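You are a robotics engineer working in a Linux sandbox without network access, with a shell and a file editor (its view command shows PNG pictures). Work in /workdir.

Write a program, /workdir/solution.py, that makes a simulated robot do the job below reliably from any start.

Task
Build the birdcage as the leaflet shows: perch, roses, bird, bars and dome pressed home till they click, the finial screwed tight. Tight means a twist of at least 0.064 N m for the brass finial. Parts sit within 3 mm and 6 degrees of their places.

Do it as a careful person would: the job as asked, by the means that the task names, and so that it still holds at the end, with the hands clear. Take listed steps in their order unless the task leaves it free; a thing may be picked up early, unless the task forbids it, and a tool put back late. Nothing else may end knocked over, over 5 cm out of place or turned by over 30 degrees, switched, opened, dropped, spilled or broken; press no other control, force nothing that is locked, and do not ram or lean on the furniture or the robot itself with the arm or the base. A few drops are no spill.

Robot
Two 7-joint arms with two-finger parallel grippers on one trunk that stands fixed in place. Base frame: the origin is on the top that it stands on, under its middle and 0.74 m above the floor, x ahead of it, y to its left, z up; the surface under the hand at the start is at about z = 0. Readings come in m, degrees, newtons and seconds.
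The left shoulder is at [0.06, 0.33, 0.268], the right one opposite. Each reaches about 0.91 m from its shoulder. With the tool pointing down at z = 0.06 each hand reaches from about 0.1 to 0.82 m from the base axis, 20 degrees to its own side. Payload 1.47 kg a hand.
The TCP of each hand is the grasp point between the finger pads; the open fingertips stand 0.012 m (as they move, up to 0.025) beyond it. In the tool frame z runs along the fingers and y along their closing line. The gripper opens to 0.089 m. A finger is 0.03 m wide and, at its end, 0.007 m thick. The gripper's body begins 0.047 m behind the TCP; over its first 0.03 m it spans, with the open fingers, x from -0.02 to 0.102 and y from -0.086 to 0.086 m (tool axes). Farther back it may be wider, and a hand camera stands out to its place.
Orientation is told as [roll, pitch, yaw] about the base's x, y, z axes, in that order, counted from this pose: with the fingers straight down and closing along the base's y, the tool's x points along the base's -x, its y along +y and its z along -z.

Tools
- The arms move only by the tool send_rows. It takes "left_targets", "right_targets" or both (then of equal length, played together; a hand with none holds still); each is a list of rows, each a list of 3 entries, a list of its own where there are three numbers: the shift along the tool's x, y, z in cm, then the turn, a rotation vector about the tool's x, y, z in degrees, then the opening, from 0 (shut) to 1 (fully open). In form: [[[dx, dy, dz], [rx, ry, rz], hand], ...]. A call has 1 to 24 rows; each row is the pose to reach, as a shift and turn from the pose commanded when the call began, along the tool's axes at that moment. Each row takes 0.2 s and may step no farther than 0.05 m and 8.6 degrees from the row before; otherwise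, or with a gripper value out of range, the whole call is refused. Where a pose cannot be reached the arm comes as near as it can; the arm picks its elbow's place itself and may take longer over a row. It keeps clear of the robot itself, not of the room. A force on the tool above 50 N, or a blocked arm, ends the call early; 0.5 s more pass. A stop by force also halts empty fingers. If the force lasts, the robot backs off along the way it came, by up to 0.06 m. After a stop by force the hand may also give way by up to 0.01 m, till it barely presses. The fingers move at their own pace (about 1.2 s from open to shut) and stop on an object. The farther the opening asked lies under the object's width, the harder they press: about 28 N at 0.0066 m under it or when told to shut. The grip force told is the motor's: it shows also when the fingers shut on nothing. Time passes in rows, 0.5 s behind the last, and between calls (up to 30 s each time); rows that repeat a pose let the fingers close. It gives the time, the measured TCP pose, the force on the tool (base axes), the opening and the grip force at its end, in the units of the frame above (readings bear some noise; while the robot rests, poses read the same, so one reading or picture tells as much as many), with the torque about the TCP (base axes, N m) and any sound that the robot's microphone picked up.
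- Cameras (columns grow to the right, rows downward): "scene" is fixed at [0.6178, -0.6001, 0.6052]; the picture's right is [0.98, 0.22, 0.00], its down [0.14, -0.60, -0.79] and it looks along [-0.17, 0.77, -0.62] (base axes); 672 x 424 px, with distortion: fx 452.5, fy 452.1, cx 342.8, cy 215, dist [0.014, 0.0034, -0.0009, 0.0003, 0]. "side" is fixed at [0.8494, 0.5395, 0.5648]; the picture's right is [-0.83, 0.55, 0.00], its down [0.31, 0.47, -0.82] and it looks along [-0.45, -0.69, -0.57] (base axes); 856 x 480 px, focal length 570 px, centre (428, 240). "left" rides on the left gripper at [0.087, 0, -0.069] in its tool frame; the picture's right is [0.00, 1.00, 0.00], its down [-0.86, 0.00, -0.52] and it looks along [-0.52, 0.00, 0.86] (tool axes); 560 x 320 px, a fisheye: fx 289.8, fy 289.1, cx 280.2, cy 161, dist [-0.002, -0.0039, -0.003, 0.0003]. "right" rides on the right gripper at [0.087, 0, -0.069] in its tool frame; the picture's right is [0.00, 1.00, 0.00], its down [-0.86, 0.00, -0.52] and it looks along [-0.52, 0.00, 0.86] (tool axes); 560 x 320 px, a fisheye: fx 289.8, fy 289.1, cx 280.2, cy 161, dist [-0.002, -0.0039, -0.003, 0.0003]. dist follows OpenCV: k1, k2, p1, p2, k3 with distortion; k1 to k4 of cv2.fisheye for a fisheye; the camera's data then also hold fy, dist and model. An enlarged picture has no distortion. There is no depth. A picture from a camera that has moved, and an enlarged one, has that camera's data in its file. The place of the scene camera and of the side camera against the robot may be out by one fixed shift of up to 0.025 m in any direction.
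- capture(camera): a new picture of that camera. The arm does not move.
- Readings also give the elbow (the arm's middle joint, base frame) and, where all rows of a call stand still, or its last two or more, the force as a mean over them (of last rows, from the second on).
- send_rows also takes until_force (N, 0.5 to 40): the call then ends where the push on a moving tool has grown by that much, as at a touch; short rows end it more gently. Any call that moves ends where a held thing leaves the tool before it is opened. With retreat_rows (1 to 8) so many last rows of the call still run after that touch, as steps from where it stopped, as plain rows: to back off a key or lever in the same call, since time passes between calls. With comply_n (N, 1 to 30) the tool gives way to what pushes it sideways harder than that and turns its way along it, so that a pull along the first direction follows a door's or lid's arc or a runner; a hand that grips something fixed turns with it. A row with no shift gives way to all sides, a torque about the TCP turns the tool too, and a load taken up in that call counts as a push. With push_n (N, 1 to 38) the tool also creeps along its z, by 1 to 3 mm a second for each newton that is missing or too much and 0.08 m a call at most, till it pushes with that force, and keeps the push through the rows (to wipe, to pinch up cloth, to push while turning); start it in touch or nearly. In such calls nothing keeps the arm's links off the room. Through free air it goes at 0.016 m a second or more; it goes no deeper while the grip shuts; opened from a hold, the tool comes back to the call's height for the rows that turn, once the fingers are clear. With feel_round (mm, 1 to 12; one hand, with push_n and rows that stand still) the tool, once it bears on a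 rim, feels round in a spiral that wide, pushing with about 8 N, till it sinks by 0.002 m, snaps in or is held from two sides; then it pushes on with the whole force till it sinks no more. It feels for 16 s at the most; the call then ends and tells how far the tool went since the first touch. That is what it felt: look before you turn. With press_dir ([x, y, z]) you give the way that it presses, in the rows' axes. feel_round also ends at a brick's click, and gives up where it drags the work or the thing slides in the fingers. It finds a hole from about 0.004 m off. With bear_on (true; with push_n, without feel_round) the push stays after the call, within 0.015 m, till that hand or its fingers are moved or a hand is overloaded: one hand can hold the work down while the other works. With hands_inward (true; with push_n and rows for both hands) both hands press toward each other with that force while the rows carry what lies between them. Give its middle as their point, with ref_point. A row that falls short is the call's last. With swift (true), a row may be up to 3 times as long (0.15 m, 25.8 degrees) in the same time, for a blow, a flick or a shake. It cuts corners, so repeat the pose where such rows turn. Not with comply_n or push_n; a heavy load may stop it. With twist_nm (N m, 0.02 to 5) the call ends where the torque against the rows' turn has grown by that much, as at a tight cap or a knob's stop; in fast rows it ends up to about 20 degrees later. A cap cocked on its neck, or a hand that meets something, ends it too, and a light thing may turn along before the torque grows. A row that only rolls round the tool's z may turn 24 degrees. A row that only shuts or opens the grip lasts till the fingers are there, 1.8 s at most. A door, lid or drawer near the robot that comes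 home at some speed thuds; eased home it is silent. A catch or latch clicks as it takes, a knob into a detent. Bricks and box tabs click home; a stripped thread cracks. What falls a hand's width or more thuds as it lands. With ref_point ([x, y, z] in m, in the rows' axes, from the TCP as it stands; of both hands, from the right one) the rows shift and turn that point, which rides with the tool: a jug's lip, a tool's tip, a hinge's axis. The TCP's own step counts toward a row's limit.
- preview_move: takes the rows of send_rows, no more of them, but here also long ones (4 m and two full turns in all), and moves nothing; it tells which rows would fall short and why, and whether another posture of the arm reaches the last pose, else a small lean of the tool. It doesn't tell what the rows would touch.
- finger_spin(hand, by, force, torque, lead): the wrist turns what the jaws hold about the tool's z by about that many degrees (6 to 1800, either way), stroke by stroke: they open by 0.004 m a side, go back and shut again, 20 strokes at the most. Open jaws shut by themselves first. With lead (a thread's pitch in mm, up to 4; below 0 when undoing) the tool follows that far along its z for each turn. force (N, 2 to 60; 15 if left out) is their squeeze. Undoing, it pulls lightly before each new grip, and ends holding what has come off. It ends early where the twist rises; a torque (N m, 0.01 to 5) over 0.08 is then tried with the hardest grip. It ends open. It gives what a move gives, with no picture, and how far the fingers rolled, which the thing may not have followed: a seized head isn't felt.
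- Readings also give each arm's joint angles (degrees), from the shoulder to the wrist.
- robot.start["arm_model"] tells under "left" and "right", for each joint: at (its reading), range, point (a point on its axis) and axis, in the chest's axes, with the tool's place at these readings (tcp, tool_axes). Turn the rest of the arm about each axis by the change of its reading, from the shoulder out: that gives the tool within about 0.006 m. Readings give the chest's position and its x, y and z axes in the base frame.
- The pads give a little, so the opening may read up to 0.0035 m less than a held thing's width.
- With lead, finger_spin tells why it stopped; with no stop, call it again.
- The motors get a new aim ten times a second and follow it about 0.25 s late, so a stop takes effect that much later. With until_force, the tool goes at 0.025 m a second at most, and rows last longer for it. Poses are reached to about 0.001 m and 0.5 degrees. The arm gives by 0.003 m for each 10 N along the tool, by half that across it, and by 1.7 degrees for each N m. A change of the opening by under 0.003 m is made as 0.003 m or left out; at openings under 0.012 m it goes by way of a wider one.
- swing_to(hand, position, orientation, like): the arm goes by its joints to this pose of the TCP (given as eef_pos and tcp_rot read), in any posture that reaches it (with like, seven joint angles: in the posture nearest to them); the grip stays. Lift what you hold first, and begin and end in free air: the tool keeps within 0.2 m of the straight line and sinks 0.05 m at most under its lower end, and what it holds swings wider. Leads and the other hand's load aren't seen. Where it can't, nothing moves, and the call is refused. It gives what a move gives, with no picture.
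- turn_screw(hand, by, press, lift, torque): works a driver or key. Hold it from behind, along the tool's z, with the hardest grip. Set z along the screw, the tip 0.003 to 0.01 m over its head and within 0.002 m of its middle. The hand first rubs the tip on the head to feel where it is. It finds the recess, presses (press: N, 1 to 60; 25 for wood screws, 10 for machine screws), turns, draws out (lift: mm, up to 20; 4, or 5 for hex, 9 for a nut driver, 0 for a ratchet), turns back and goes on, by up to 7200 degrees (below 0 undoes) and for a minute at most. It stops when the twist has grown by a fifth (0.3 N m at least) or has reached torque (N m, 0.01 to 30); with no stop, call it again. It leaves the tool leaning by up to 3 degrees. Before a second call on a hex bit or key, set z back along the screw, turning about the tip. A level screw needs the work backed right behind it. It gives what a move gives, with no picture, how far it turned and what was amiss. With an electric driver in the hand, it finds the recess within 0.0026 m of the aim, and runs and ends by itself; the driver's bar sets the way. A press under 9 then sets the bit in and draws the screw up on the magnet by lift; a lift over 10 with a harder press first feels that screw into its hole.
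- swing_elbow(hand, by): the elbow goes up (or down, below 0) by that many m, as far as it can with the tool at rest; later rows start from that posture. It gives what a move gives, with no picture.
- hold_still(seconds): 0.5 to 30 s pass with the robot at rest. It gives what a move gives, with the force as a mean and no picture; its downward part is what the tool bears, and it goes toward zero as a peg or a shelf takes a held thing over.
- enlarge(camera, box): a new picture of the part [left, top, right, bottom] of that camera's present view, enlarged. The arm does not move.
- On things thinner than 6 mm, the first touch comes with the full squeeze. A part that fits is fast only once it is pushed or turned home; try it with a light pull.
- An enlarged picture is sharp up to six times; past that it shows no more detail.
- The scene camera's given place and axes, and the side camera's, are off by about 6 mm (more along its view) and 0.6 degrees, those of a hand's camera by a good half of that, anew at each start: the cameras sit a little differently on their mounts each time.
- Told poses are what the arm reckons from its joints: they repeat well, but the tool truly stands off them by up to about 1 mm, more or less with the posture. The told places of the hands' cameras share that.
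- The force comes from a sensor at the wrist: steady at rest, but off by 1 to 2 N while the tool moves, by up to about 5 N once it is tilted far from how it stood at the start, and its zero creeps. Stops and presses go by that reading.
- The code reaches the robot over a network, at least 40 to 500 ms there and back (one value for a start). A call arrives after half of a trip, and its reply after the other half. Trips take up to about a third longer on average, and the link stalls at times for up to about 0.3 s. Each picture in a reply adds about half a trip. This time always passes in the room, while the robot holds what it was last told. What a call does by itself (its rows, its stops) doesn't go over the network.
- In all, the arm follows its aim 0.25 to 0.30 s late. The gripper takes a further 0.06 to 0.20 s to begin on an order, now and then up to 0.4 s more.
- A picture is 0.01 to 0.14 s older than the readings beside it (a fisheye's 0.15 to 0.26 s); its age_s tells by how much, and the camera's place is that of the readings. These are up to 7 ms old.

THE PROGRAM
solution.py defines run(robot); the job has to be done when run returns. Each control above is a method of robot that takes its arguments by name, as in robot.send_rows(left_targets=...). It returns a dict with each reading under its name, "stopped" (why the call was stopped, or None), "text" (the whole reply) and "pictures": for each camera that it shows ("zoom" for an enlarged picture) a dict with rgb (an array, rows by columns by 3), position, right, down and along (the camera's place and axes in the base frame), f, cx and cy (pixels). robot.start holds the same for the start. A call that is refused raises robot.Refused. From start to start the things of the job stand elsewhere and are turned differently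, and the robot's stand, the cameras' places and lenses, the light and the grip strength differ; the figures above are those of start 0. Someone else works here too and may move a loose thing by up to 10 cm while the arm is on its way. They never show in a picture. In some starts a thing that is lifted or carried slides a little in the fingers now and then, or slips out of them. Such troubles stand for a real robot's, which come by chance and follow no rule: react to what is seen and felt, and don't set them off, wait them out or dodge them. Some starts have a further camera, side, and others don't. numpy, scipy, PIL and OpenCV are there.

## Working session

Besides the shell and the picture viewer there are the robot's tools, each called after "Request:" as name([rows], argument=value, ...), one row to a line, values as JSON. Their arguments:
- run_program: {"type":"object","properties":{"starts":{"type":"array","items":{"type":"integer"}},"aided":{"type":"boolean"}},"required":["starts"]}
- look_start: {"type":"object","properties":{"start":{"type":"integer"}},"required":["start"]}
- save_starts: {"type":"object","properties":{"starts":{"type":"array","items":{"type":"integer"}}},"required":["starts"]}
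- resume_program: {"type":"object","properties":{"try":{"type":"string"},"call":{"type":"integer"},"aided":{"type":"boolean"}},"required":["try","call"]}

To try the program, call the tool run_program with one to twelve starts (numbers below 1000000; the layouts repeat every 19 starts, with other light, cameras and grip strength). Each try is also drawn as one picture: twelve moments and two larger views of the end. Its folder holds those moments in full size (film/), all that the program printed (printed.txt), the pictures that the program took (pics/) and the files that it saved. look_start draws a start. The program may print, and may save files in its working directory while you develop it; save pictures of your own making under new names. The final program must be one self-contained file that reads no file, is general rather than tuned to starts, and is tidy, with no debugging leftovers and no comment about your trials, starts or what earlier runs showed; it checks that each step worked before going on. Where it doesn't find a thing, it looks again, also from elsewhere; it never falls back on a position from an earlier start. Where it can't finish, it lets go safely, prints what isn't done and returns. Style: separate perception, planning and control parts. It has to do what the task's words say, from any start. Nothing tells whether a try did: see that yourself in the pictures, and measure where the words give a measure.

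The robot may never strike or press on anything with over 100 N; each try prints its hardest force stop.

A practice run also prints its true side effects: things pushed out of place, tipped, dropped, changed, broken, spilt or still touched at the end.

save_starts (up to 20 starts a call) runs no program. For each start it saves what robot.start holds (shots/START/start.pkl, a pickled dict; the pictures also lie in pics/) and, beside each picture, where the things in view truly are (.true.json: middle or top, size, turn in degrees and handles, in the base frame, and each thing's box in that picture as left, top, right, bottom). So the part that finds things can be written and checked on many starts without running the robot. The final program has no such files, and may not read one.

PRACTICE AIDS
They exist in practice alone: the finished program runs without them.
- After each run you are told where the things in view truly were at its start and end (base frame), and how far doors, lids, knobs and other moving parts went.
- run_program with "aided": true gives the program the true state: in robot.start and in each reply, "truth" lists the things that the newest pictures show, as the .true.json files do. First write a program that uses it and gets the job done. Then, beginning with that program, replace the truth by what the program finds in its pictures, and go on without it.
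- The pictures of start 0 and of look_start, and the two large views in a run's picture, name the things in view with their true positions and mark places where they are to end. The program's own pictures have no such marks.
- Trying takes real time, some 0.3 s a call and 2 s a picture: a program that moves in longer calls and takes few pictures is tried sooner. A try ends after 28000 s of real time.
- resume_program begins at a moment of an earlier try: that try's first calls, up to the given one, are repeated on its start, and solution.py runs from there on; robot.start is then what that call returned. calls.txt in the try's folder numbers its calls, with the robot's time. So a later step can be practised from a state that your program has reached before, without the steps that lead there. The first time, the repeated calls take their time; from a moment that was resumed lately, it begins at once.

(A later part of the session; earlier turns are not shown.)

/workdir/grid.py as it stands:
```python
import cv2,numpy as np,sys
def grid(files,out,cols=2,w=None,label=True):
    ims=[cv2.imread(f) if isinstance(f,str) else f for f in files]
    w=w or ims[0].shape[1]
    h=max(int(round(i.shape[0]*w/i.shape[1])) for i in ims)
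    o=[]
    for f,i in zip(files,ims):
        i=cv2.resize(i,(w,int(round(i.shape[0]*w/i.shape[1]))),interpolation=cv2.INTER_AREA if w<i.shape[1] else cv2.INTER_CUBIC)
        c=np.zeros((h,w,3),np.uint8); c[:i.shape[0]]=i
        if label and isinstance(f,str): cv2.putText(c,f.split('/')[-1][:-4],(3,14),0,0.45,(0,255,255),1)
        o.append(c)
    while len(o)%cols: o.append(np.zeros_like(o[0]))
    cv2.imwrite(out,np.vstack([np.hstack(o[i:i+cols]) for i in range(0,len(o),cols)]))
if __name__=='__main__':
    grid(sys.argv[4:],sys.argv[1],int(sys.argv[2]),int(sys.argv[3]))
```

```bash
cd /workdir; R=$(ls -d runs/* | tail -1); cut -c1-170 $R/out.txt;  python3 grid.py v/a.png 2 600 $R/ho.png $R/ho2.png
```

```text
#3  t 5.9 [0.48, 0.1027, 0.3022] [-0.2, 44.9, 89.7] F [-0.6, -0.9, -0.1] M [0.04, -0.07, 0.06] w 0.0352 0.2  
   want [0.48   0.1025 0.3025] [-0. 45. 90.] [ 43.8 -10.1 -30.9 124.5  45.1  61.3 -98.7] [43.0, -9.9, -30.2, 124.4, 45.2, 61.4, -99.0]
#4  t 10.8 [0.4804, -0.0262, 0.2035] [0.1, -44.9, 90.0] F [0.2, -1.2, -0.3] M [0.16, 0.03, 0.03] w 0.0064 0.2  
   want [ 0.48   -0.0262  0.2035] [  0. -45.  90.] [ 49.6   3.1 -27.2 127.4  62.2  49.3  69.9] [33.5, 2.9, -10.8, 127.3, 61.2, 48.7, 70.5]
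every row is in reach
#5 gap 0.05 t 12.1 [0.4811, 0.0528, 0.2534] [0.4, 44.9, 90.4] F [-0.8, -0.8, 0.2] M [0.07, -0.08, 0.08] w 0.0352 0.1  
   err [ 1.1   -0.233  0.367]
every row is in reach
#6 gap 0.03 t 13.0 [0.4795, 0.0389, 0.2385] [0.0, 45.3, 90.1] F [-0.7, -1.0, 0.2] M [0.08, -0.08, 0.07] w 0.0352 0.1  
   err [-0.5     0.0091 -0.3909]
every row is in reach
#7 gap 0.02 t 13.9 [0.48, 0.0322, 0.2327] [-0.4, 44.9, 89.8] F [-0.5, -0.6, 0.0] M [0.03, -0.06, 0.05] w 0.0352 0.1  
   err [0.     0.3802 0.8802]
every row is in reach
#8 gap 0.012 t 14.7 [0.4796, 0.0256, 0.2262] [0.5, 44.9, 90.4] F [-0.6, -0.8, 0.0] M [0.05, -0.06, 0.06] w 0.0352 0.1  
   err [-0.4   -0.563  0.037]
every row is in reach
#9 gap 0.008 t 15.6 [0.4799, 0.0235, 0.2227] [0.0, 45.2, 90.0] F [-0.6, -0.7, -0.1] M [0.03, -0.07, 0.06] w 0.0352 0.0  
   err [-0.1     0.1655 -0.6345]
every row is in reach
#10 gap 0.005 t 16.5 [0.4805, 0.0217, 0.2214] [-0.4, 44.9, 89.7] F [-0.8, -1.2, 0.2] M [0.1, -0.09, 0.09] w 0.0352 0.0  
   err [0.5    0.4868 0.1868]
every row is in reach
#11 gap 0.003 t 17.4 [0.4799, 0.0194, 0.2193] [0.1, 45.2, 90.1] F [-0.9, -0.8, 0.1] M [0.06, -0.09, 0.1] w 0.0352 0.1  
   err [-0.1   -0.399 -0.499]
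#15  t 21.0 [0.4499, 0.3802, 0.2998] [0.2, 0.2, 90.0] F [-0.3, 0.0, -0.2] M [-0.01, -0.04, 0.0] w 0.0352 0.2  
   want [0.45 0.38 0.3 ] [ 0.  0. 90.] [ 33.2 -20.8 -34.5 121.9 -12.   75.8 -86.6] [31.5, -20.1, -33.3, 121.7, -11.1, 75.9, -87.3]
#16  t 24.1 [0.3797, 0.0005, 0.1742] [0.1, -0.2, -89.9] F [-0.1, -0.1, 0.1] M [0.02, -0.02, 0.0] w 0.0064 0.1  
   want [0.38   0.     0.1742] [  0.   0. -90.] [ 61.5   1.7 -15.7 124.3   0.6  54.  -44.6] [42.1, 1.7, 3.9, 124.3, -0.4, 54.1, -43.8]
settle [ 0.3    -0.1    -0.4304] [ 0.     -0.2    -0.4304] [ 0.     -0.1    -0.4304] [-0.1, 0.3, -90.0]
settle [-0.1     0.1     0.6696] [-0.1     0.2     0.6696] [-0.1     0.1     0.6696] [0.3, 0.0, -90.0]
settle [-0.1     0.1    -0.2304] [-0.1     0.2    -0.2304] [-0.1     0.2    -0.2304] [-0.4, 0.0, -90.0]
settle [-0.1     0.3    -0.2304] [-0.2     0.2    -0.2304] [-0.2     0.2    -0.2304] [0.3, 0.0, -90.0]
settle [ 0.7    -0.9     0.3696] [ 0.5    -0.7     0.1696] [ 0.5    -0.7     0.2696] [-0.4, 0.0, -90.0]
settle [-0.3     0.2     0.0696] [-0.2     0.2     0.1696] [-0.2     0.2     0.1696] [0.3, 0.0, -90.0]
settle [-0.1     0.3    -0.9304] [-0.1     0.3    -0.8304] [-0.1     0.3    -0.8304] [-0.1, -0.3, -90.0]
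settle [ 0.1    -0.4     0.4696] [ 0.3    -0.3     0.5696] [ 0.2    -0.3     0.4696] [0.0, 0.4, -90.0]
settle [ 0.1    -0.3     0.3696] [ 0.1    -0.3     0.3696] [ 0.1    -0.3     0.3696] [-0.1, -0.3, -90.0]
settle [-0.4     0.6    -0.7304] [-0.3     0.4    -0.7304] [-0.3     0.4    -0.7304] [0.3, 0.0, -90.0]
settle [0.5    0.     0.2696] [0.4    0.1    0.1696] [0.4    0.1    0.1696] [-0.3, 0.0, -90.0]
settle [0.4    0.1    0.1696] [0.3    0.     0.1696] [0.3    0.     0.1696] [0.0, 0.4, -90.0]
#56 touch t 62.0 [0.3705, -0.0192, 0.0524] [0.1, -0.3, -90.0] F [-0.1, -0.4, 0.8] M [0.05, 0.0, 0.0] w 0.0 22.9 stopped in row 5 (right hand): the force on the tool chang
[40.2, 12.0, 4.8, 135.0, -2.2, 33.3, -43.2]
#57 push8 t 63.4 [0.3708, -0.019, 0.0523] [0.2, -0.1, -90.0] F [-0.9, -1.7, 6.3] M [0.07, 0.03, 0.03] w 0.0 22.3  
[40.1, 12.0, 4.9, 135.1, -2.2, 33.0, -43.3]
#58 push16 t 64.8 [0.3708, -0.019, 0.0523] [0.1, -0.1, -90.0] F [-4.3, -5.0, 15.7] M [0.0, 0.1, 0.02] w 0.0 22.2  
[40.1, 12.0, 4.9, 135.0, -2.2, 33.0, -43.3]
#59 still t 65.8 [0.3708, -0.0189, 0.0523] [0.1, -0.1, -90.0] F [-4.3, -4.9, 15.7] M [0.01, 0.1, 0.02] w 0.0 21.7  
#60 up t 67.1 [0.3703, -0.0192, 0.0546] [0.1, -0.2, -90.0] F [0.1, -0.3, 0.3] M [0.04, 0.01, 0.0] w 0.0 22.6  
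#62 touch t 69.4 [0.3704, -0.0206, 0.0521] [-0.3, 0.1, -90.0] F [0.0, -0.3, 0.3] M [0.04, 0.01, 0.01] w 0.0 22.9 stopped in row 5 (right hand): the force on the tool chan
[39.6, 11.8, 5.2, 135.2, -1.5, 33.1, -44.1]
#63 push8 t 70.8 [0.3706, -0.0204, 0.052] [0.0, 0.2, -90.0] F [0.4, 0.2, 5.2] M [-0.03, -0.03, 0.01] w 0.0 22.4  
[39.6, 11.7, 5.2, 135.4, -1.7, 32.8, -43.9]
#64 push16 t 72.2 [0.3705, -0.0203, 0.052] [0.2, 0.1, -90.0] F [1.2, 0.2, 13.0] M [-0.08, -0.02, 0.02] w 0.0 22.6  
[39.7, 11.7, 5.1, 135.5, -2.1, 32.6, -43.4]
#65 still t 73.3 [0.3705, -0.0203, 0.052] [0.2, 0.1, -90.0] F [1.2, 0.2, 13.0] M [-0.08, -0.01, 0.03] w 0.0 22.3  
#66 up t 74.5 [0.3669, -0.0229, 0.054] [-0.4, -0.2, -90.0] F [0.1, -0.3, 0.2] M [0.04, 0.02, 0.0] w 0.0 22.9  
#70 touch t 82.1 [0.4488, -0.0998, 0.0352] [0.2, -0.1, -0.3] F [0.0, -0.6, 0.8] M [0.08, 0.0, 0.01] w 0.0 22.9 stopped in row 4 (right hand): the force on the tool change
[26.1, 16.1, 4.3, 132.8, -2.1, 30.9, -147.7]
#71 push8 t 83.5 [0.4489, -0.0997, 0.0351] [0.2, 0.0, -0.3] F [-2.7, -2.3, 7.6] M [0.05, 0.12, 0.02] w 0.0 22.4  
[26.0, 16.2, 4.4, 132.7, -2.1, 31.1, -147.7]
#72 push16 t 84.9 [0.449, -0.0997, 0.035] [0.2, 0.0, -0.3] F [-6.4, -4.6, 16.6] M [-0.02, 0.22, 0.02] w 0.0 21.9  
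[26.0, 16.3, 4.4, 132.6, -2.1, 31.1, -147.7]
#73 still t 86.0 [0.449, -0.0997, 0.035] [0.2, 0.0, -0.3] F [-6.4, -4.5, 16.6] M [-0.01, 0.21, 0.01] w 0.0 21.8  
#74 up t 87.2 [0.4489, -0.0998, 0.0383] [0.2, -0.1, -0.3] F [0.0, -0.6, 0.3] M [0.09, 0.01, 0.0] w 0.0 22.8  
#76 touch t 89.4 [0.4507, -0.0998, 0.0353] [-0.1, 0.3, 0.2] F [-0.2, -0.7, 0.8] M [0.08, 0.0, 0.0] w 0.0 22.7 stopped in row 4 (right hand): the force on the tool changed
[25.8, 16.6, 4.6, 132.0, -2.4, 31.8, -147.9]
#77 push8 t 90.8 [0.4508, -0.0997, 0.0352] [0.1, 0.0, 0.2] F [-0.5, -0.3, 7.6] M [0.07, 0.05, -0.01] w 0.0 21.6  
[25.7, 16.5, 4.7, 132.3, -2.4, 31.2, -148.0]
#78 push16 t 92.3 [0.4508, -0.0997, 0.0351] [0.0, 0.0, 0.2] F [-0.1, -1.4, 14.3] M [0.07, 0.1, 0.03] w 0.0 22.7  
[25.7, 16.5, 4.7, 132.2, -2.5, 31.3, -147.8]
#79 still t 93.3 [0.4508, -0.0997, 0.0351] [0.0, 0.0, 0.2] F [-0.1, -1.3, 14.3] M [0.06, 0.09, 0.02] w 0.0 21.9  
#80 up t 94.5 [0.447, -0.1017, 0.0372] [-0.2, 0.4, 0.2] F [0.0, -0.4, 0.3] M [0.06, 0.01, 0.0] w 0.0 22.4  
#85 touch t 105.0 [0.5505, 0.0499, 0.0402] [-0.1, 0.1, -170.4] F [0.1, -0.6, 1.1] M [0.09, 0.0, 0.01] w 0.0 22.4 stopped in row 3 (right hand): the force on the tool chan
[47.7, 42.4, -12.6, 89.0, 11.1, 49.6, 21.5]
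#86 push8 t 106.4 [0.5519, 0.0514, 0.0396] [-0.2, 0.4, -170.4] F [-0.6, -0.3, 8.5] M [-0.01, 0.02, 0.0] w 0.0 22.3  
[47.8, 42.6, -12.5, 88.8, 11.1, 49.3, 21.6]
#87 push16 t 107.8 [0.55, 0.056, 0.0353] [-0.8, 0.3, -170.0] F [-2.4, 3.8, 10.6] M [0.16, 0.21, -0.05] w 0.0 22.2  
[47.5, 43.2, -11.9, 88.6, 11.6, 48.8, 21.1]
#88 still t 108.9 [0.5501, 0.056, 0.0353] [-0.8, 0.3, -170.0] F [-2.4, 3.7, 10.6] M [0.15, 0.21, -0.06] w 0.0 22.2  
#89 up t 110.1 [0.5505, 0.0494, 0.0371] [-0.2, 0.1, -170.2] F [0.1, -0.6, 0.2] M [0.08, 0.03, 0.0] w 0.0 22.8  
#91 touch t 112.3 [0.5502, 0.0502, 0.0352] [-0.1, 0.1, -170.2] F [-0.2, -1.0, 1.0] M [0.11, 0.03, 0.01] w 0.0 22.9 stopped in row 4 (right hand): the force on the tool ch
[47.5, 42.9, -12.2, 89.1, 11.1, 49.1, 21.4]
#92 push8 t 113.8 [0.5506, 0.0505, 0.0351] [-0.1, 0.0, -170.2] F [0.1, -1.6, 7.1] M [0.06, 0.03, 0.03] w 0.0 21.5  
[47.4, 43.0, -12.2, 88.8, 11.1, 49.4, 21.4]
#93 push16 t 115.2 [0.5506, 0.0504, 0.0351] [-0.3, 0.1, -170.2] F [-1.9, -1.8, 15.2] M [0.03, 0.18, 0.0] w 0.0 21.5  
[47.3, 42.9, -12.1, 89.0, 11.2, 49.1, 21.2]
#94 still t 116.2 [0.5506, 0.0504, 0.0351] [-0.3, 0.1, -170.2] F [-2.0, -1.9, 15.3] M [0.04, 0.16, -0.01] w 0.0 21.6  
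#95 up t 117.5 [0.5482, 0.0481, 0.0352] [-0.1, -0.1, -170.2] F [2.2, 0.7, 1.5] M [0.13, -0.05, -0.01] w 0.0 22.1  
```

```bash
cd /workdir; ls; ls x runs; cat x/base.py
```

```text
dump.py
grid.py
pics
runs
shots
solution.py
start0
v
x
runs:
002_start0
003_start4
004_start13
005_start13
006_start18
007_start12
007_start18
007_start7
008_start10

x:
ana.py
base.py
e1.py
e2.py
e3.py
e4.py
mk.sh
t.py
import numpy as np, cv2, pickle, time, math
from scipy.spatial.transform import Rotation as Rot
from scipy.optimize import least_squares
np.set_printoptions(precision=4,suppress=True,linewidth=170)
DOWN=np.diag([-1.,1.,-1.])
def unit(v):
    v=np.asarray(v,float); return v/np.linalg.norm(v)
def rot(v): return Rot.from_rotvec(v).as_matrix()
def rotd(axis,deg): return rot(unit(axis)*np.radians(deg))
def rvec(R): return Rot.from_matrix(R).as_rotvec()
def pose(R,p):
    T=np.eye(4); T[:3,:3]=R; T[:3,3]=p; return T
def inv(T): return pose(T[:3,:3].T,-T[:3,:3].T@T[:3,3])
def rpy(a): return Rot.from_euler('xyz',a,degrees=True).as_matrix()@DOWN
def to_rpy(R): return Rot.from_matrix(R@DOWN).as_euler('xyz',degrees=True)
X,Y,Z=np.eye(3)
CAM=pose(np.array([[0,1,0],[-0.8563,0,-0.5165],[-0.5165,0,0.8563]]).T,[0.087,0,-0.069])
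def look_pose(target,dist,az,el,roll=180):
    """tool pose whose camera stands at azimuth az, elevation el from target"""
    d=np.array([np.cos(np.radians(az))*np.cos(np.radians(el)),np.sin(np.radians(az))*np.cos(np.radians(el)),np.sin(np.radians(el))])
    al=-d; r=np.array([-np.sin(np.radians(az)),np.cos(np.radians(az)),0.]); dn=np.cross(al,r)
    C=pose(rotd(al,roll)@np.array([r,dn,al]).T,np.array(target)+dist*d)
    return C@inv(CAM)
def project(p,P):
    P=np.atleast_2d(P); R=np.array([p['right'],p['down'],p['along']]); c=(P-p['position'])@R.T
    f,fy=p['f'],p.get('fy',p['f']); m=p.get('model')
    if m=='fisheye':
        r=np.hypot(c[:,0],c[:,1]); th=np.arctan2(r,c[:,2]); k=p['dist']
        s=th*(1+k[0]*th**2+k[1]*th**4+k[2]*th**6+k[3]*th**8)/np.maximum(r,1e-12); x,y=c[:,0]*s,c[:,1]*s
    else:
        x,y=c[:,0]/c[:,2],c[:,1]/c[:,2]
        if m=='radial':
            k=p['dist']; r2=x*x+y*y; s=1+k[0]*r2+k[1]*r2**2+k[4]*r2**3
            x,y=x*s+2*k[2]*x*y+k[3]*(r2+2*x*x),y*s+k[2]*(r2+2*y*y)+2*k[3]*x*y
    return np.c_[f*x+p['cx'],fy*y+p['cy']]
class Kin:
    def __init__(s,m):
        s.at=np.radians(m['at']); s.lo,s.hi=np.radians(m['range']).T
        s.pt=np.array(m['point'])+[0,0,0.268]; s.ax=np.array([unit(a) for a in m['axis']])
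        s.T0=pose(Rot.from_matrix(np.array(m['tool_axes']).T).as_matrix(),np.array(m['tcp'])+[0,0,0.268])
        s.K=np.array([[[0,-a[2],a[1]],[a[2],0,-a[0]],[-a[1],a[0],0]] for a in s.ax]); s.K2=s.K@s.K
    def fk(s,q):
        d=q-s.at; Rs=np.eye(3)+np.sin(d)[:,None,None]*s.K+(1-np.cos(d))[:,None,None]*s.K2
        R=np.eye(3); p=np.zeros(3); pts=np.zeros((7,3)); axs=np.zeros((7,3))
        for i in range(7):
            pts[i]=R@s.pt[i]+p; axs[i]=R@s.ax[i]; R=R@Rs[i]; p=pts[i]-R@s.pt[i]
        return pose(R,p)@s.T0,pts,axs
    def ik(s,T,q,it=60,margin=0.08):
        q=q.copy()
        for _ in range(it):
            F,pts,axs=s.fk(q); e=np.r_[T[:3,3]-F[:3,3],0.3*rvec(T[:3,:3]@F[:3,:3].T)]
            n=np.linalg.norm(e)
            if n<2e-4: return q
            J=np.vstack([np.cross(axs,F[:3,3]-pts).T,0.3*axs.T])
            q=np.clip(q+J.T@np.linalg.solve(J@J.T+1e-4*np.eye(6),e*min(1,0.15/n)),s.lo+margin,s.hi-margin)
        return None
class Rig:
    def __init__(s,robot):
        s.r=robot; s.last=robot.start; s.open={h:min(1,s.last[h+'_grip_width']/0.0888) for h in('left','right')}
        s.kin={h:Kin(robot.start['arm_model'][h]) for h in s.open} if 'arm_model' in robot.start else None
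        s.log=[]; s.cam={}; s.n=0
    def call(s,name,**k):
        r=getattr(s.r,name)(**k); s.n+=1
        if 'left_eef_pos' in r: s.last=r
        return r
    def T(s,h): return pose(rpy(s.last[h+'_tcp_rot']),s.last[h+'_eef_pos'])
    def q(s,h): return np.radians(s.last[h+'_joint angles'])
    def say(s,h,tag=''):
        r=s.last; extra=[l for l in r['text'].split('\n') if not l.startswith(('left','right','chest','time_s'))]
        print(f'#{s.n}',tag,'t',r['time_s'],r[h+'_eef_pos'],r[h+'_tcp_rot'],'F',r[h+'_ft_force'],'M',r[h+'_ft_torque'],'w',r[h+'_grip_width'],r[h+'_gripper_force'],r['stopped'] or '',extra or '')
    def rows(s,T0,T,o,step=0.03,turn=6.,n=None):
        D=inv(T0)@T; v=np.degrees(rvec(D[:3,:3])); d=D[:3,3]
        n=n or max(1,int(np.ceil(max(np.linalg.norm(d)/step,np.linalg.norm(v)/turn))))
        return [[list(map(float,d*100*i/n)),list(map(float,v*i/n)),float(o)] for i in range(1,n+1)]
    def move(s,h,T,o=None,step=0.03,turn=6.,hold=0,**k):
        if o is not None: s.open[h]=o
        for _ in range(6):
            rows=s.rows(s.T(h),T,s.open[h],step,turn); rows+=rows[-1:]*hold
            r=s.call('send_rows',**{h+'_targets':rows[:24]},**k)
            if r['stopped'] or len(rows)<=24: break
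        if r['stopped'] and not k: s.say(h,'STOP')
        return r
    def grip(s,h,w):
        s.open[h]=float(np.clip(w/0.0888,0,1)); return s.call('send_rows',**{h+'_targets':[[[0,0,0],[0,0,0],s.open[h]]]})
    def swing(s,h,T,like=None):
        k={} if like is None else {'like':list(map(float,np.degrees(like)))}
        return s.call('swing_to',hand=h,position=list(map(float,T[:3,3])),orientation=list(map(float,to_rpy(T[:3,:3]))),**k)
    def keep(s,tag,r):
        p=next(iter(r['pictures'].values())); cv2.imwrite(f'{tag}.png',p['rgb'][:,:,::-1])
        p={k:v for k,v in p.items() if k!='rgb'}
        s.log.append((tag,p,{k:v for k,v in s.last.items() if k not in('pictures','text','arm_model')},r.get('truth')))
        pickle.dump(s.log,open('log.pkl','wb')); return p
    def snap(s,cam,tag):
        r=s.call('capture',camera=cam); s.cam[cam]=s.keep(tag,r); s.truth=r.get('truth'); return r
    def camera(s,cam):
        if cam not in s.cam: s.cam[cam]={k:v for k,v in s.r.start['pictures'][cam].items() if k!='rgb'} if cam in s.r.start.get('pictures',{}) else s.keep('tmp',s.call('capture',camera=cam))
        p=dict(s.cam[cam])
        if cam in s.open:
            C=s.T(cam)@CAM; p.update(right=C[:3,0],down=C[:3,1],along=C[:3,2],position=C[:3,3])
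        return p
    def zoom(s,cam,P,size,tag):
        p=s.camera(cam); u=project(p,P)[0]; h=max(size/np.linalg.norm(P-p['position'])*p['f']/2,12)
        r=s.call('enlarge',camera=cam,box=[float(u[0]-h),float(u[1]-h),float(u[0]+h),float(u[1]+h)]); s.keep(tag,r); s.truth=r.get('truth'); return r
    def thing(s,name,show=True):
        t=s.truth['things'] if isinstance(s.truth,dict) else s.truth
        o=[x for x in t if name in x['name']]
        if show:
            for x in o: print('   truth',x['name'],x['centre'],x['yaw'],x['tilt'],x['foot_top_z'])
        return o
HOME={'left':np.radians([50,-10,-30,110,0,75,0]),'right':np.radians([50,-10,-30,110,0,75,0])}
def best_ik(k,T,q0,ref=None):
    best=None
    for j7 in (-130,0,130):
      for j5 in (0,):
        q=np.radians([50,0,-25,100,j5,75,j7]); s=k.ik(T,q)
        if s is None: continue
        c=np.sum((s[:6]-q[:6])**2)+0.1*abs(s[6]-q0[6])
        if best is None or c<best[0]: best=(c,s)
    return None if best is None else best[1]
def fly(g,h,T):
    q=best_ik(g.kin[h],T,g.q(h)); 
    try: g.swing(h,T,q)
    except g.r.Refused as e: print('refused',e)
    g.say(h); print('   want',T[:3,3],to_rpy(T[:3,:3]),None if q is None else np.degrees(q).round(1),g.last[h+'_joint angles'])
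def tip(w): return 0.012+np.sqrt(0.055**2-(0.035465-(0.0888-w)/2)**2)-0.042039
def vert(x,y,ztip,w,yaw): return pose(rpy([0,0,yaw]),[x,y,ztip+tip(w)])
def shift(T,v): T=T.copy(); T[:3,3]+=v; return T
def settle(g,h,T):
    g.move(h,T,hold=1)
    if np.linalg.norm(g.T(h)[:3,3]-T[:3,3])>0.0003: g.move(h,T,hold=1)
def step(g,h,v,n=1,**k):
    d=g.T(h)[:3,:3].T@np.array(v,float)
    r=g.call('send_rows',**{h+'_targets':[[list(map(float,d*100*i/n)),[0,0,0],g.open[h]] for i in range(1,n+1)]},**k); return r
def pick(g,h,x,y,ztip,w,yaw,wo=None,up=0.06,fl=True):
    T=vert(x,y,ztip,w,yaw); g.grip(h,wo or w+0.016)
    if fl: fly(g,h,shift(T,[0,0,max(0.06,0.2-T[2,3])]))
    g.move(h,shift(T,[0,0,0.01])); settle(g,h,T); g.grip(h,0); g.say(h,'gripped'); g.move(h,shift(T,[0,0,up])); g.say(h,'lifted'); return T
def extra(r): return [l for l in r['text'].split('\n') if not l.startswith(('left','right','chest','time_s'))]
def push(g,h,F,n=4,**k):
    r=g.call('send_rows',**{h+'_targets':[[[0,0,0],[0,0,0],g.open[h]]]*n},push_n=F,**k); g.say(h,f'push{F}'); return r
import builtins
_LOG=[]
def _print(*a,**k):
    with open('out.txt','a') as f: builtins.print(*a,file=f,**k)
def frame(z,x):
    z=unit(z); x=unit(x-z*(z@np.array(x,float))); return np.array([x,np.cross(z,x),z]).T
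```

```bash
cd /workdir; cat x/ana.py; cat x/e4.py; cat x/e3.py; cat dump.py; cat grid.py
```

```text
import sys; sys.path.insert(0,'/workdir'); sys.path.insert(0,'/workdir/x')
from base import *
from grid import grid
def load(R):
    L={}
    for tag,p,st,tr in pickle.load(open(f'/workdir/runs/{R}/log.pkl','rb')):
        p=dict(p); p['bgr']=cv2.imread(f'/workdir/runs/{R}/{tag}.png'); p['st']=st; p['truth']=tr; L[tag]=p
    return L
def TT(p,h): return pose(rpy(p['st'][h+'_tcp_rot']),p['st'][h+'_eef_pos'])
def ortho(p,O,U,V,ur,vr,s=3000,gridmm=10):
    """resample picture on plane O+uU+vV"""
    us=np.arange(ur[0],ur[1],1/s); vs=np.arange(vr[1],vr[0],-1/s)
    uu,vv=np.meshgrid(us,vs); P=O+uu.reshape(-1,1)*U+vv.reshape(-1,1)*V
    q=project(p,P).astype(np.float32).reshape(*uu.shape,2)
    im=cv2.remap(p['bgr'],q[...,0],q[...,1],cv2.INTER_LINEAR)
    im=(255*(im/255.)**0.65).astype(np.uint8); ov=im.copy()
    st=gridmm/1000
    for u in np.arange(np.ceil(ur[0]/st)*st,ur[1],st):
        x=int((u-ur[0])*s); cv2.line(ov,(x,0),(x,9999),(255,255,0) if abs(u)>1e-6 else (0,0,255),1)
        if round(u/st)%2==0: cv2.putText(im,f'{u*1000:.0f}',(x,10),0,0.35,(0,255,255),1); cv2.putText(ov,f'{u*1000:.0f}',(x,10),0,0.35,(0,255,255),1)
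    for v in np.arange(np.ceil(vr[0]/st)*st,vr[1],st):
        y=int((vr[1]-v)*s); cv2.line(ov,(0,y),(9999,y),(255,255,0) if abs(v)>1e-6 else (0,0,255),1)
        if round(v/st)%2==0: cv2.putText(im,f'{v*1000:.0f}',(0,y),0,0.35,(0,255,255),1); cv2.putText(ov,f'{v*1000:.0f}',(0,y),0,0.35,(0,255,255),1)
    return cv2.addWeighted(im,0.75,ov,0.25,0)
print=_print
def run(robot):
    g=Rig(robot)
    P=np.array([0.48,0,0.2]); zA=unit([0,1,-1]); zB=unit([0,-1,-1])
    g.grip('right',0.006); g.grip('left',0.035)
    A=pose(frame(zA,zB),P-zA*0.021+zB*0.016)
    B=pose(frame(zB,-zA),P-zB*0.025)
    fly(g,'left',shift(B,-zB*0.12)); fly(g,'right',A)
    for d in (0.05,0.03,0.02,0.012,0.008,0.005,0.003):
        T=shift(B,-zB*d); print(robot.preview_move(left_targets=g.rows(g.T('left'),T,g.open['left']))['text'])
        g.move('left',T); g.say('left',f'gap {d}'); print('   err',(g.T('left')[:3,3]-T[:3,3])*1000)
    g.zoom('scene',P,0.15,'ho'); g.zoom('side',P,0.15,'ho2')
    g.move('left',shift(B,-zB*0.1))
    fly(g,'left',pose(rpy([0,0,90]),[0.45,0.38,0.30]))
    h='right'; T=vert(0.38,0.0,0.05,0,-90); fly(g,h,shift(T,[0,0,0.1])); g.grip(h,0)
    for k in range(3):
      T=shift(T,[0.004,0.002,-0.003])
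      for i in range(4):
        g.move(h,T); e=(g.T(h)[:3,3]-T[:3,3])*1000; step(g,h,[0,0,0]); e2=(g.T(h)[:3,3]-T[:3,3])*1000;g.call('hold_still',seconds=0.5); print('settle',e,e2,(g.T(h)[:3,3]-T[:3,3])*1000,g.last[h+'_tcp_rot'])
    for xy,yaw in (((0.37,-0.02),-90),((0.45,-0.1),0),((0.55,0.05),-170)):
      zs=0.028 if xy[0]<0.4 else 0.011
      T=vert(*xy,zs+0.004,0,yaw); g.move(h,shift(T,[0,0,0.06]))
      for k in ({},{'comply_n':1}):
        g.move(h,T); step(g,h,[0,0,-0.01],5,until_force=2); g.say(h,'touch'); print(g.last[h+'_joint angles'])
        for F in (8,16): push(g,h,F,**k); print(g.last[h+'_joint angles'])
        g.call('hold_still',seconds=0.5); g.say(h,'still')
        step(g,h,[0,0,0.01],3); g.say(h,'up')
      g.move(h,shift(T,[0,0,0.08]))
import os
def run(robot):
    g=Rig(robot); h='right'; print(os.getcwd())
    tr={t['name']:t for t in robot.start['truth']}
    fly(g,'left',pose(rpy([0,0,90]),[0.45,0.38,0.30]))
    def above(T,name,pre=0.014):
        g.move(h,shift(T,[0,0,max(0.05,g.T(h)[2,3]-T[2,3])])); g.move(h,shift(T,[0,0,pre+0.005])); settle(g,h,shift(T,[0,0,pre])); g.say(h,'above')
    def leave(T,name,w):
        g.grip(h,w+0.012); g.move(h,shift(T,[0,0,0.06])); g.zoom('side',T[:3,3]-[0,0,0.03],0.12,name+'1'); g.thing(name)
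    if tr['turned perch']['tilt']==0:
        pick(g,h,0.525,-0.085,0.050,0.014,-90)
        T=vert(0.38,0,0.053,0.014,-90); above(T,'perch')
        step(g,h,[0,0,-0.02],10,until_force=3); g.say(h,'touch')
        for F in (6,10,14,18,22): push(g,h,F)
        step(g,h,[0,0,0.004],4); g.say(h,'pull')
        leave(T,'perch',0.014)
        g.grip(h,0); g.move(h,vert(0.38,0,0.075,0,-90)); step(g,h,[0,0,-0.02],10,until_force=3); g.say(h,'touch')
        for F in (10,16,22,28): push(g,h,F)
        g.move(h,vert(0.38,0,0.1,0,-90)); g.zoom('side',np.array([0.38,0,0.04]),0.12,'p2'); g.thing('perch'); g.thing('plinth')
        pick(g,h,0.345,-0.125,0.112,0.012,-90)
        a=np.radians(-112.5); T=vert(0.38+0.051*np.cos(a),0.051*np.sin(a),0.112+0.002,0.012,-90); above(T,'bar')
        step(g,h,[0,0,-0.02],10,until_force=3); g.say(h,'touch')
        for F in (6,9,12,15): push(g,h,F)
        step(g,h,[0,0,0.004],4); g.say(h,'pull')
        leave(T,'bar',0.012)
    else:
        ro=[t for t in robot.start['truth'] if 'rose' in t['name'] and t['centre'][1]>0.11][0]; print(ro)
        h='left'; x,y,_=ro['centre']; fly(g,'right',pose(rpy([0,0,-90]),[0.45,-0.38,0.30]))
        T=vert(x,y,ro['foot_top_z'][0]+0.008,0.03,90); g.grip(h,0.046); fly(g,h,shift(T,[0,0,0.1])); g.move(h,shift(T,[0,0,0.01])); settle(g,h,T)
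        soft=abs(ro['centre'][1]-0.116)<0.002
        for w in ((0.036,0.033,0.030,0.027) if soft else (0,)):
            g.grip(h,w); g.say(h,f'grip {w}')
        g.move(h,shift(T,[0,0,0.05])); g.say(h,'lift'); g.zoom(h,g.T(h)[:3,3]-[0,0,0.02],0.06,'held');g.thing('rose')
        T=vert(0.38+0.0195,0.0205,0.020+0.008,0.03,45); above(T,'rose')
        g.zoom('side',T[:3,3]-[0,0,0.02],0.08,'rose0')
        step(g,h,[0,0,-0.02],10,until_force=2); g.say(h,'touch')
        for F in (4,7,10): push(g,h,F)
        step(g,h,[0,0,0.003],4); g.say(h,'pull')
        leave(T,'rose',0.03)
import json,glob,pickle,sys
for s in map(int,sys.argv[1:]):
    d=pickle.load(open(f'shots/{s}/start.pkl','rb'))
    print('=====',s,list(d['pictures']),d['left_eef_pos'],d['right_eef_pos'],d['left_tcp_rot'],d['chest position'],d['pictures']['scene']['position'],d['pictures'].get('side',{}).get('position'))
    th={}
    for f in glob.glob(f'shots/{s}/pics/*.true.json'):
        for t in json.load(open(f))['things']:
            th[(t['name'],tuple(t['centre']))]=t
    bars=[]
    for k,t in sorted(th.items()):
        if t['name']=='cage bar': bars.append(t['centre'][:2]); continue
        print('  ',t['name'],t['centre'],t['size'],t['yaw'],t['tilt'],t['foot_top_z'], {a:b for a,b in t.items() if a not in('name','centre','size','yaw','tilt','foot_top_z','box')} or '')
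    print('   bars',bars)
import cv2,numpy as np,sys
def grid(files,out,cols=2,w=None,label=True):
    ims=[cv2.imread(f) if isinstance(f,str) else f for f in files]
    w=w or ims[0].shape[1]
    h=max(int(round(i.shape[0]*w/i.shape[1])) for i in ims)
    o=[]
    for f,i in zip(files,ims):
        i=cv2.resize(i,(w,int(round(i.shape[0]*w/i.shape[1]))),interpolation=cv2.INTER_AREA if w<i.shape[1] else cv2.INTER_CUBIC)
        c=np.zeros((h,w,3),np.uint8); c[:i.shape[0]]=i
        if label and isinstance(f,str): cv2.putText(c,f.split('/')[-1][:-4],(3,14),0,0.45,(0,255,255),1)
        o.append(c)
    while len(o)%cols: o.append(np.zeros_like(o[0]))
    cv2.imwrite(out,np.vstack([np.hstack(o[i:i+cols]) for i in range(0,len(o),cols)]))
if __name__=='__main__':
    grid(sys.argv[4:],sys.argv[1],int(sys.argv[2]),int(sys.argv[3]))
```

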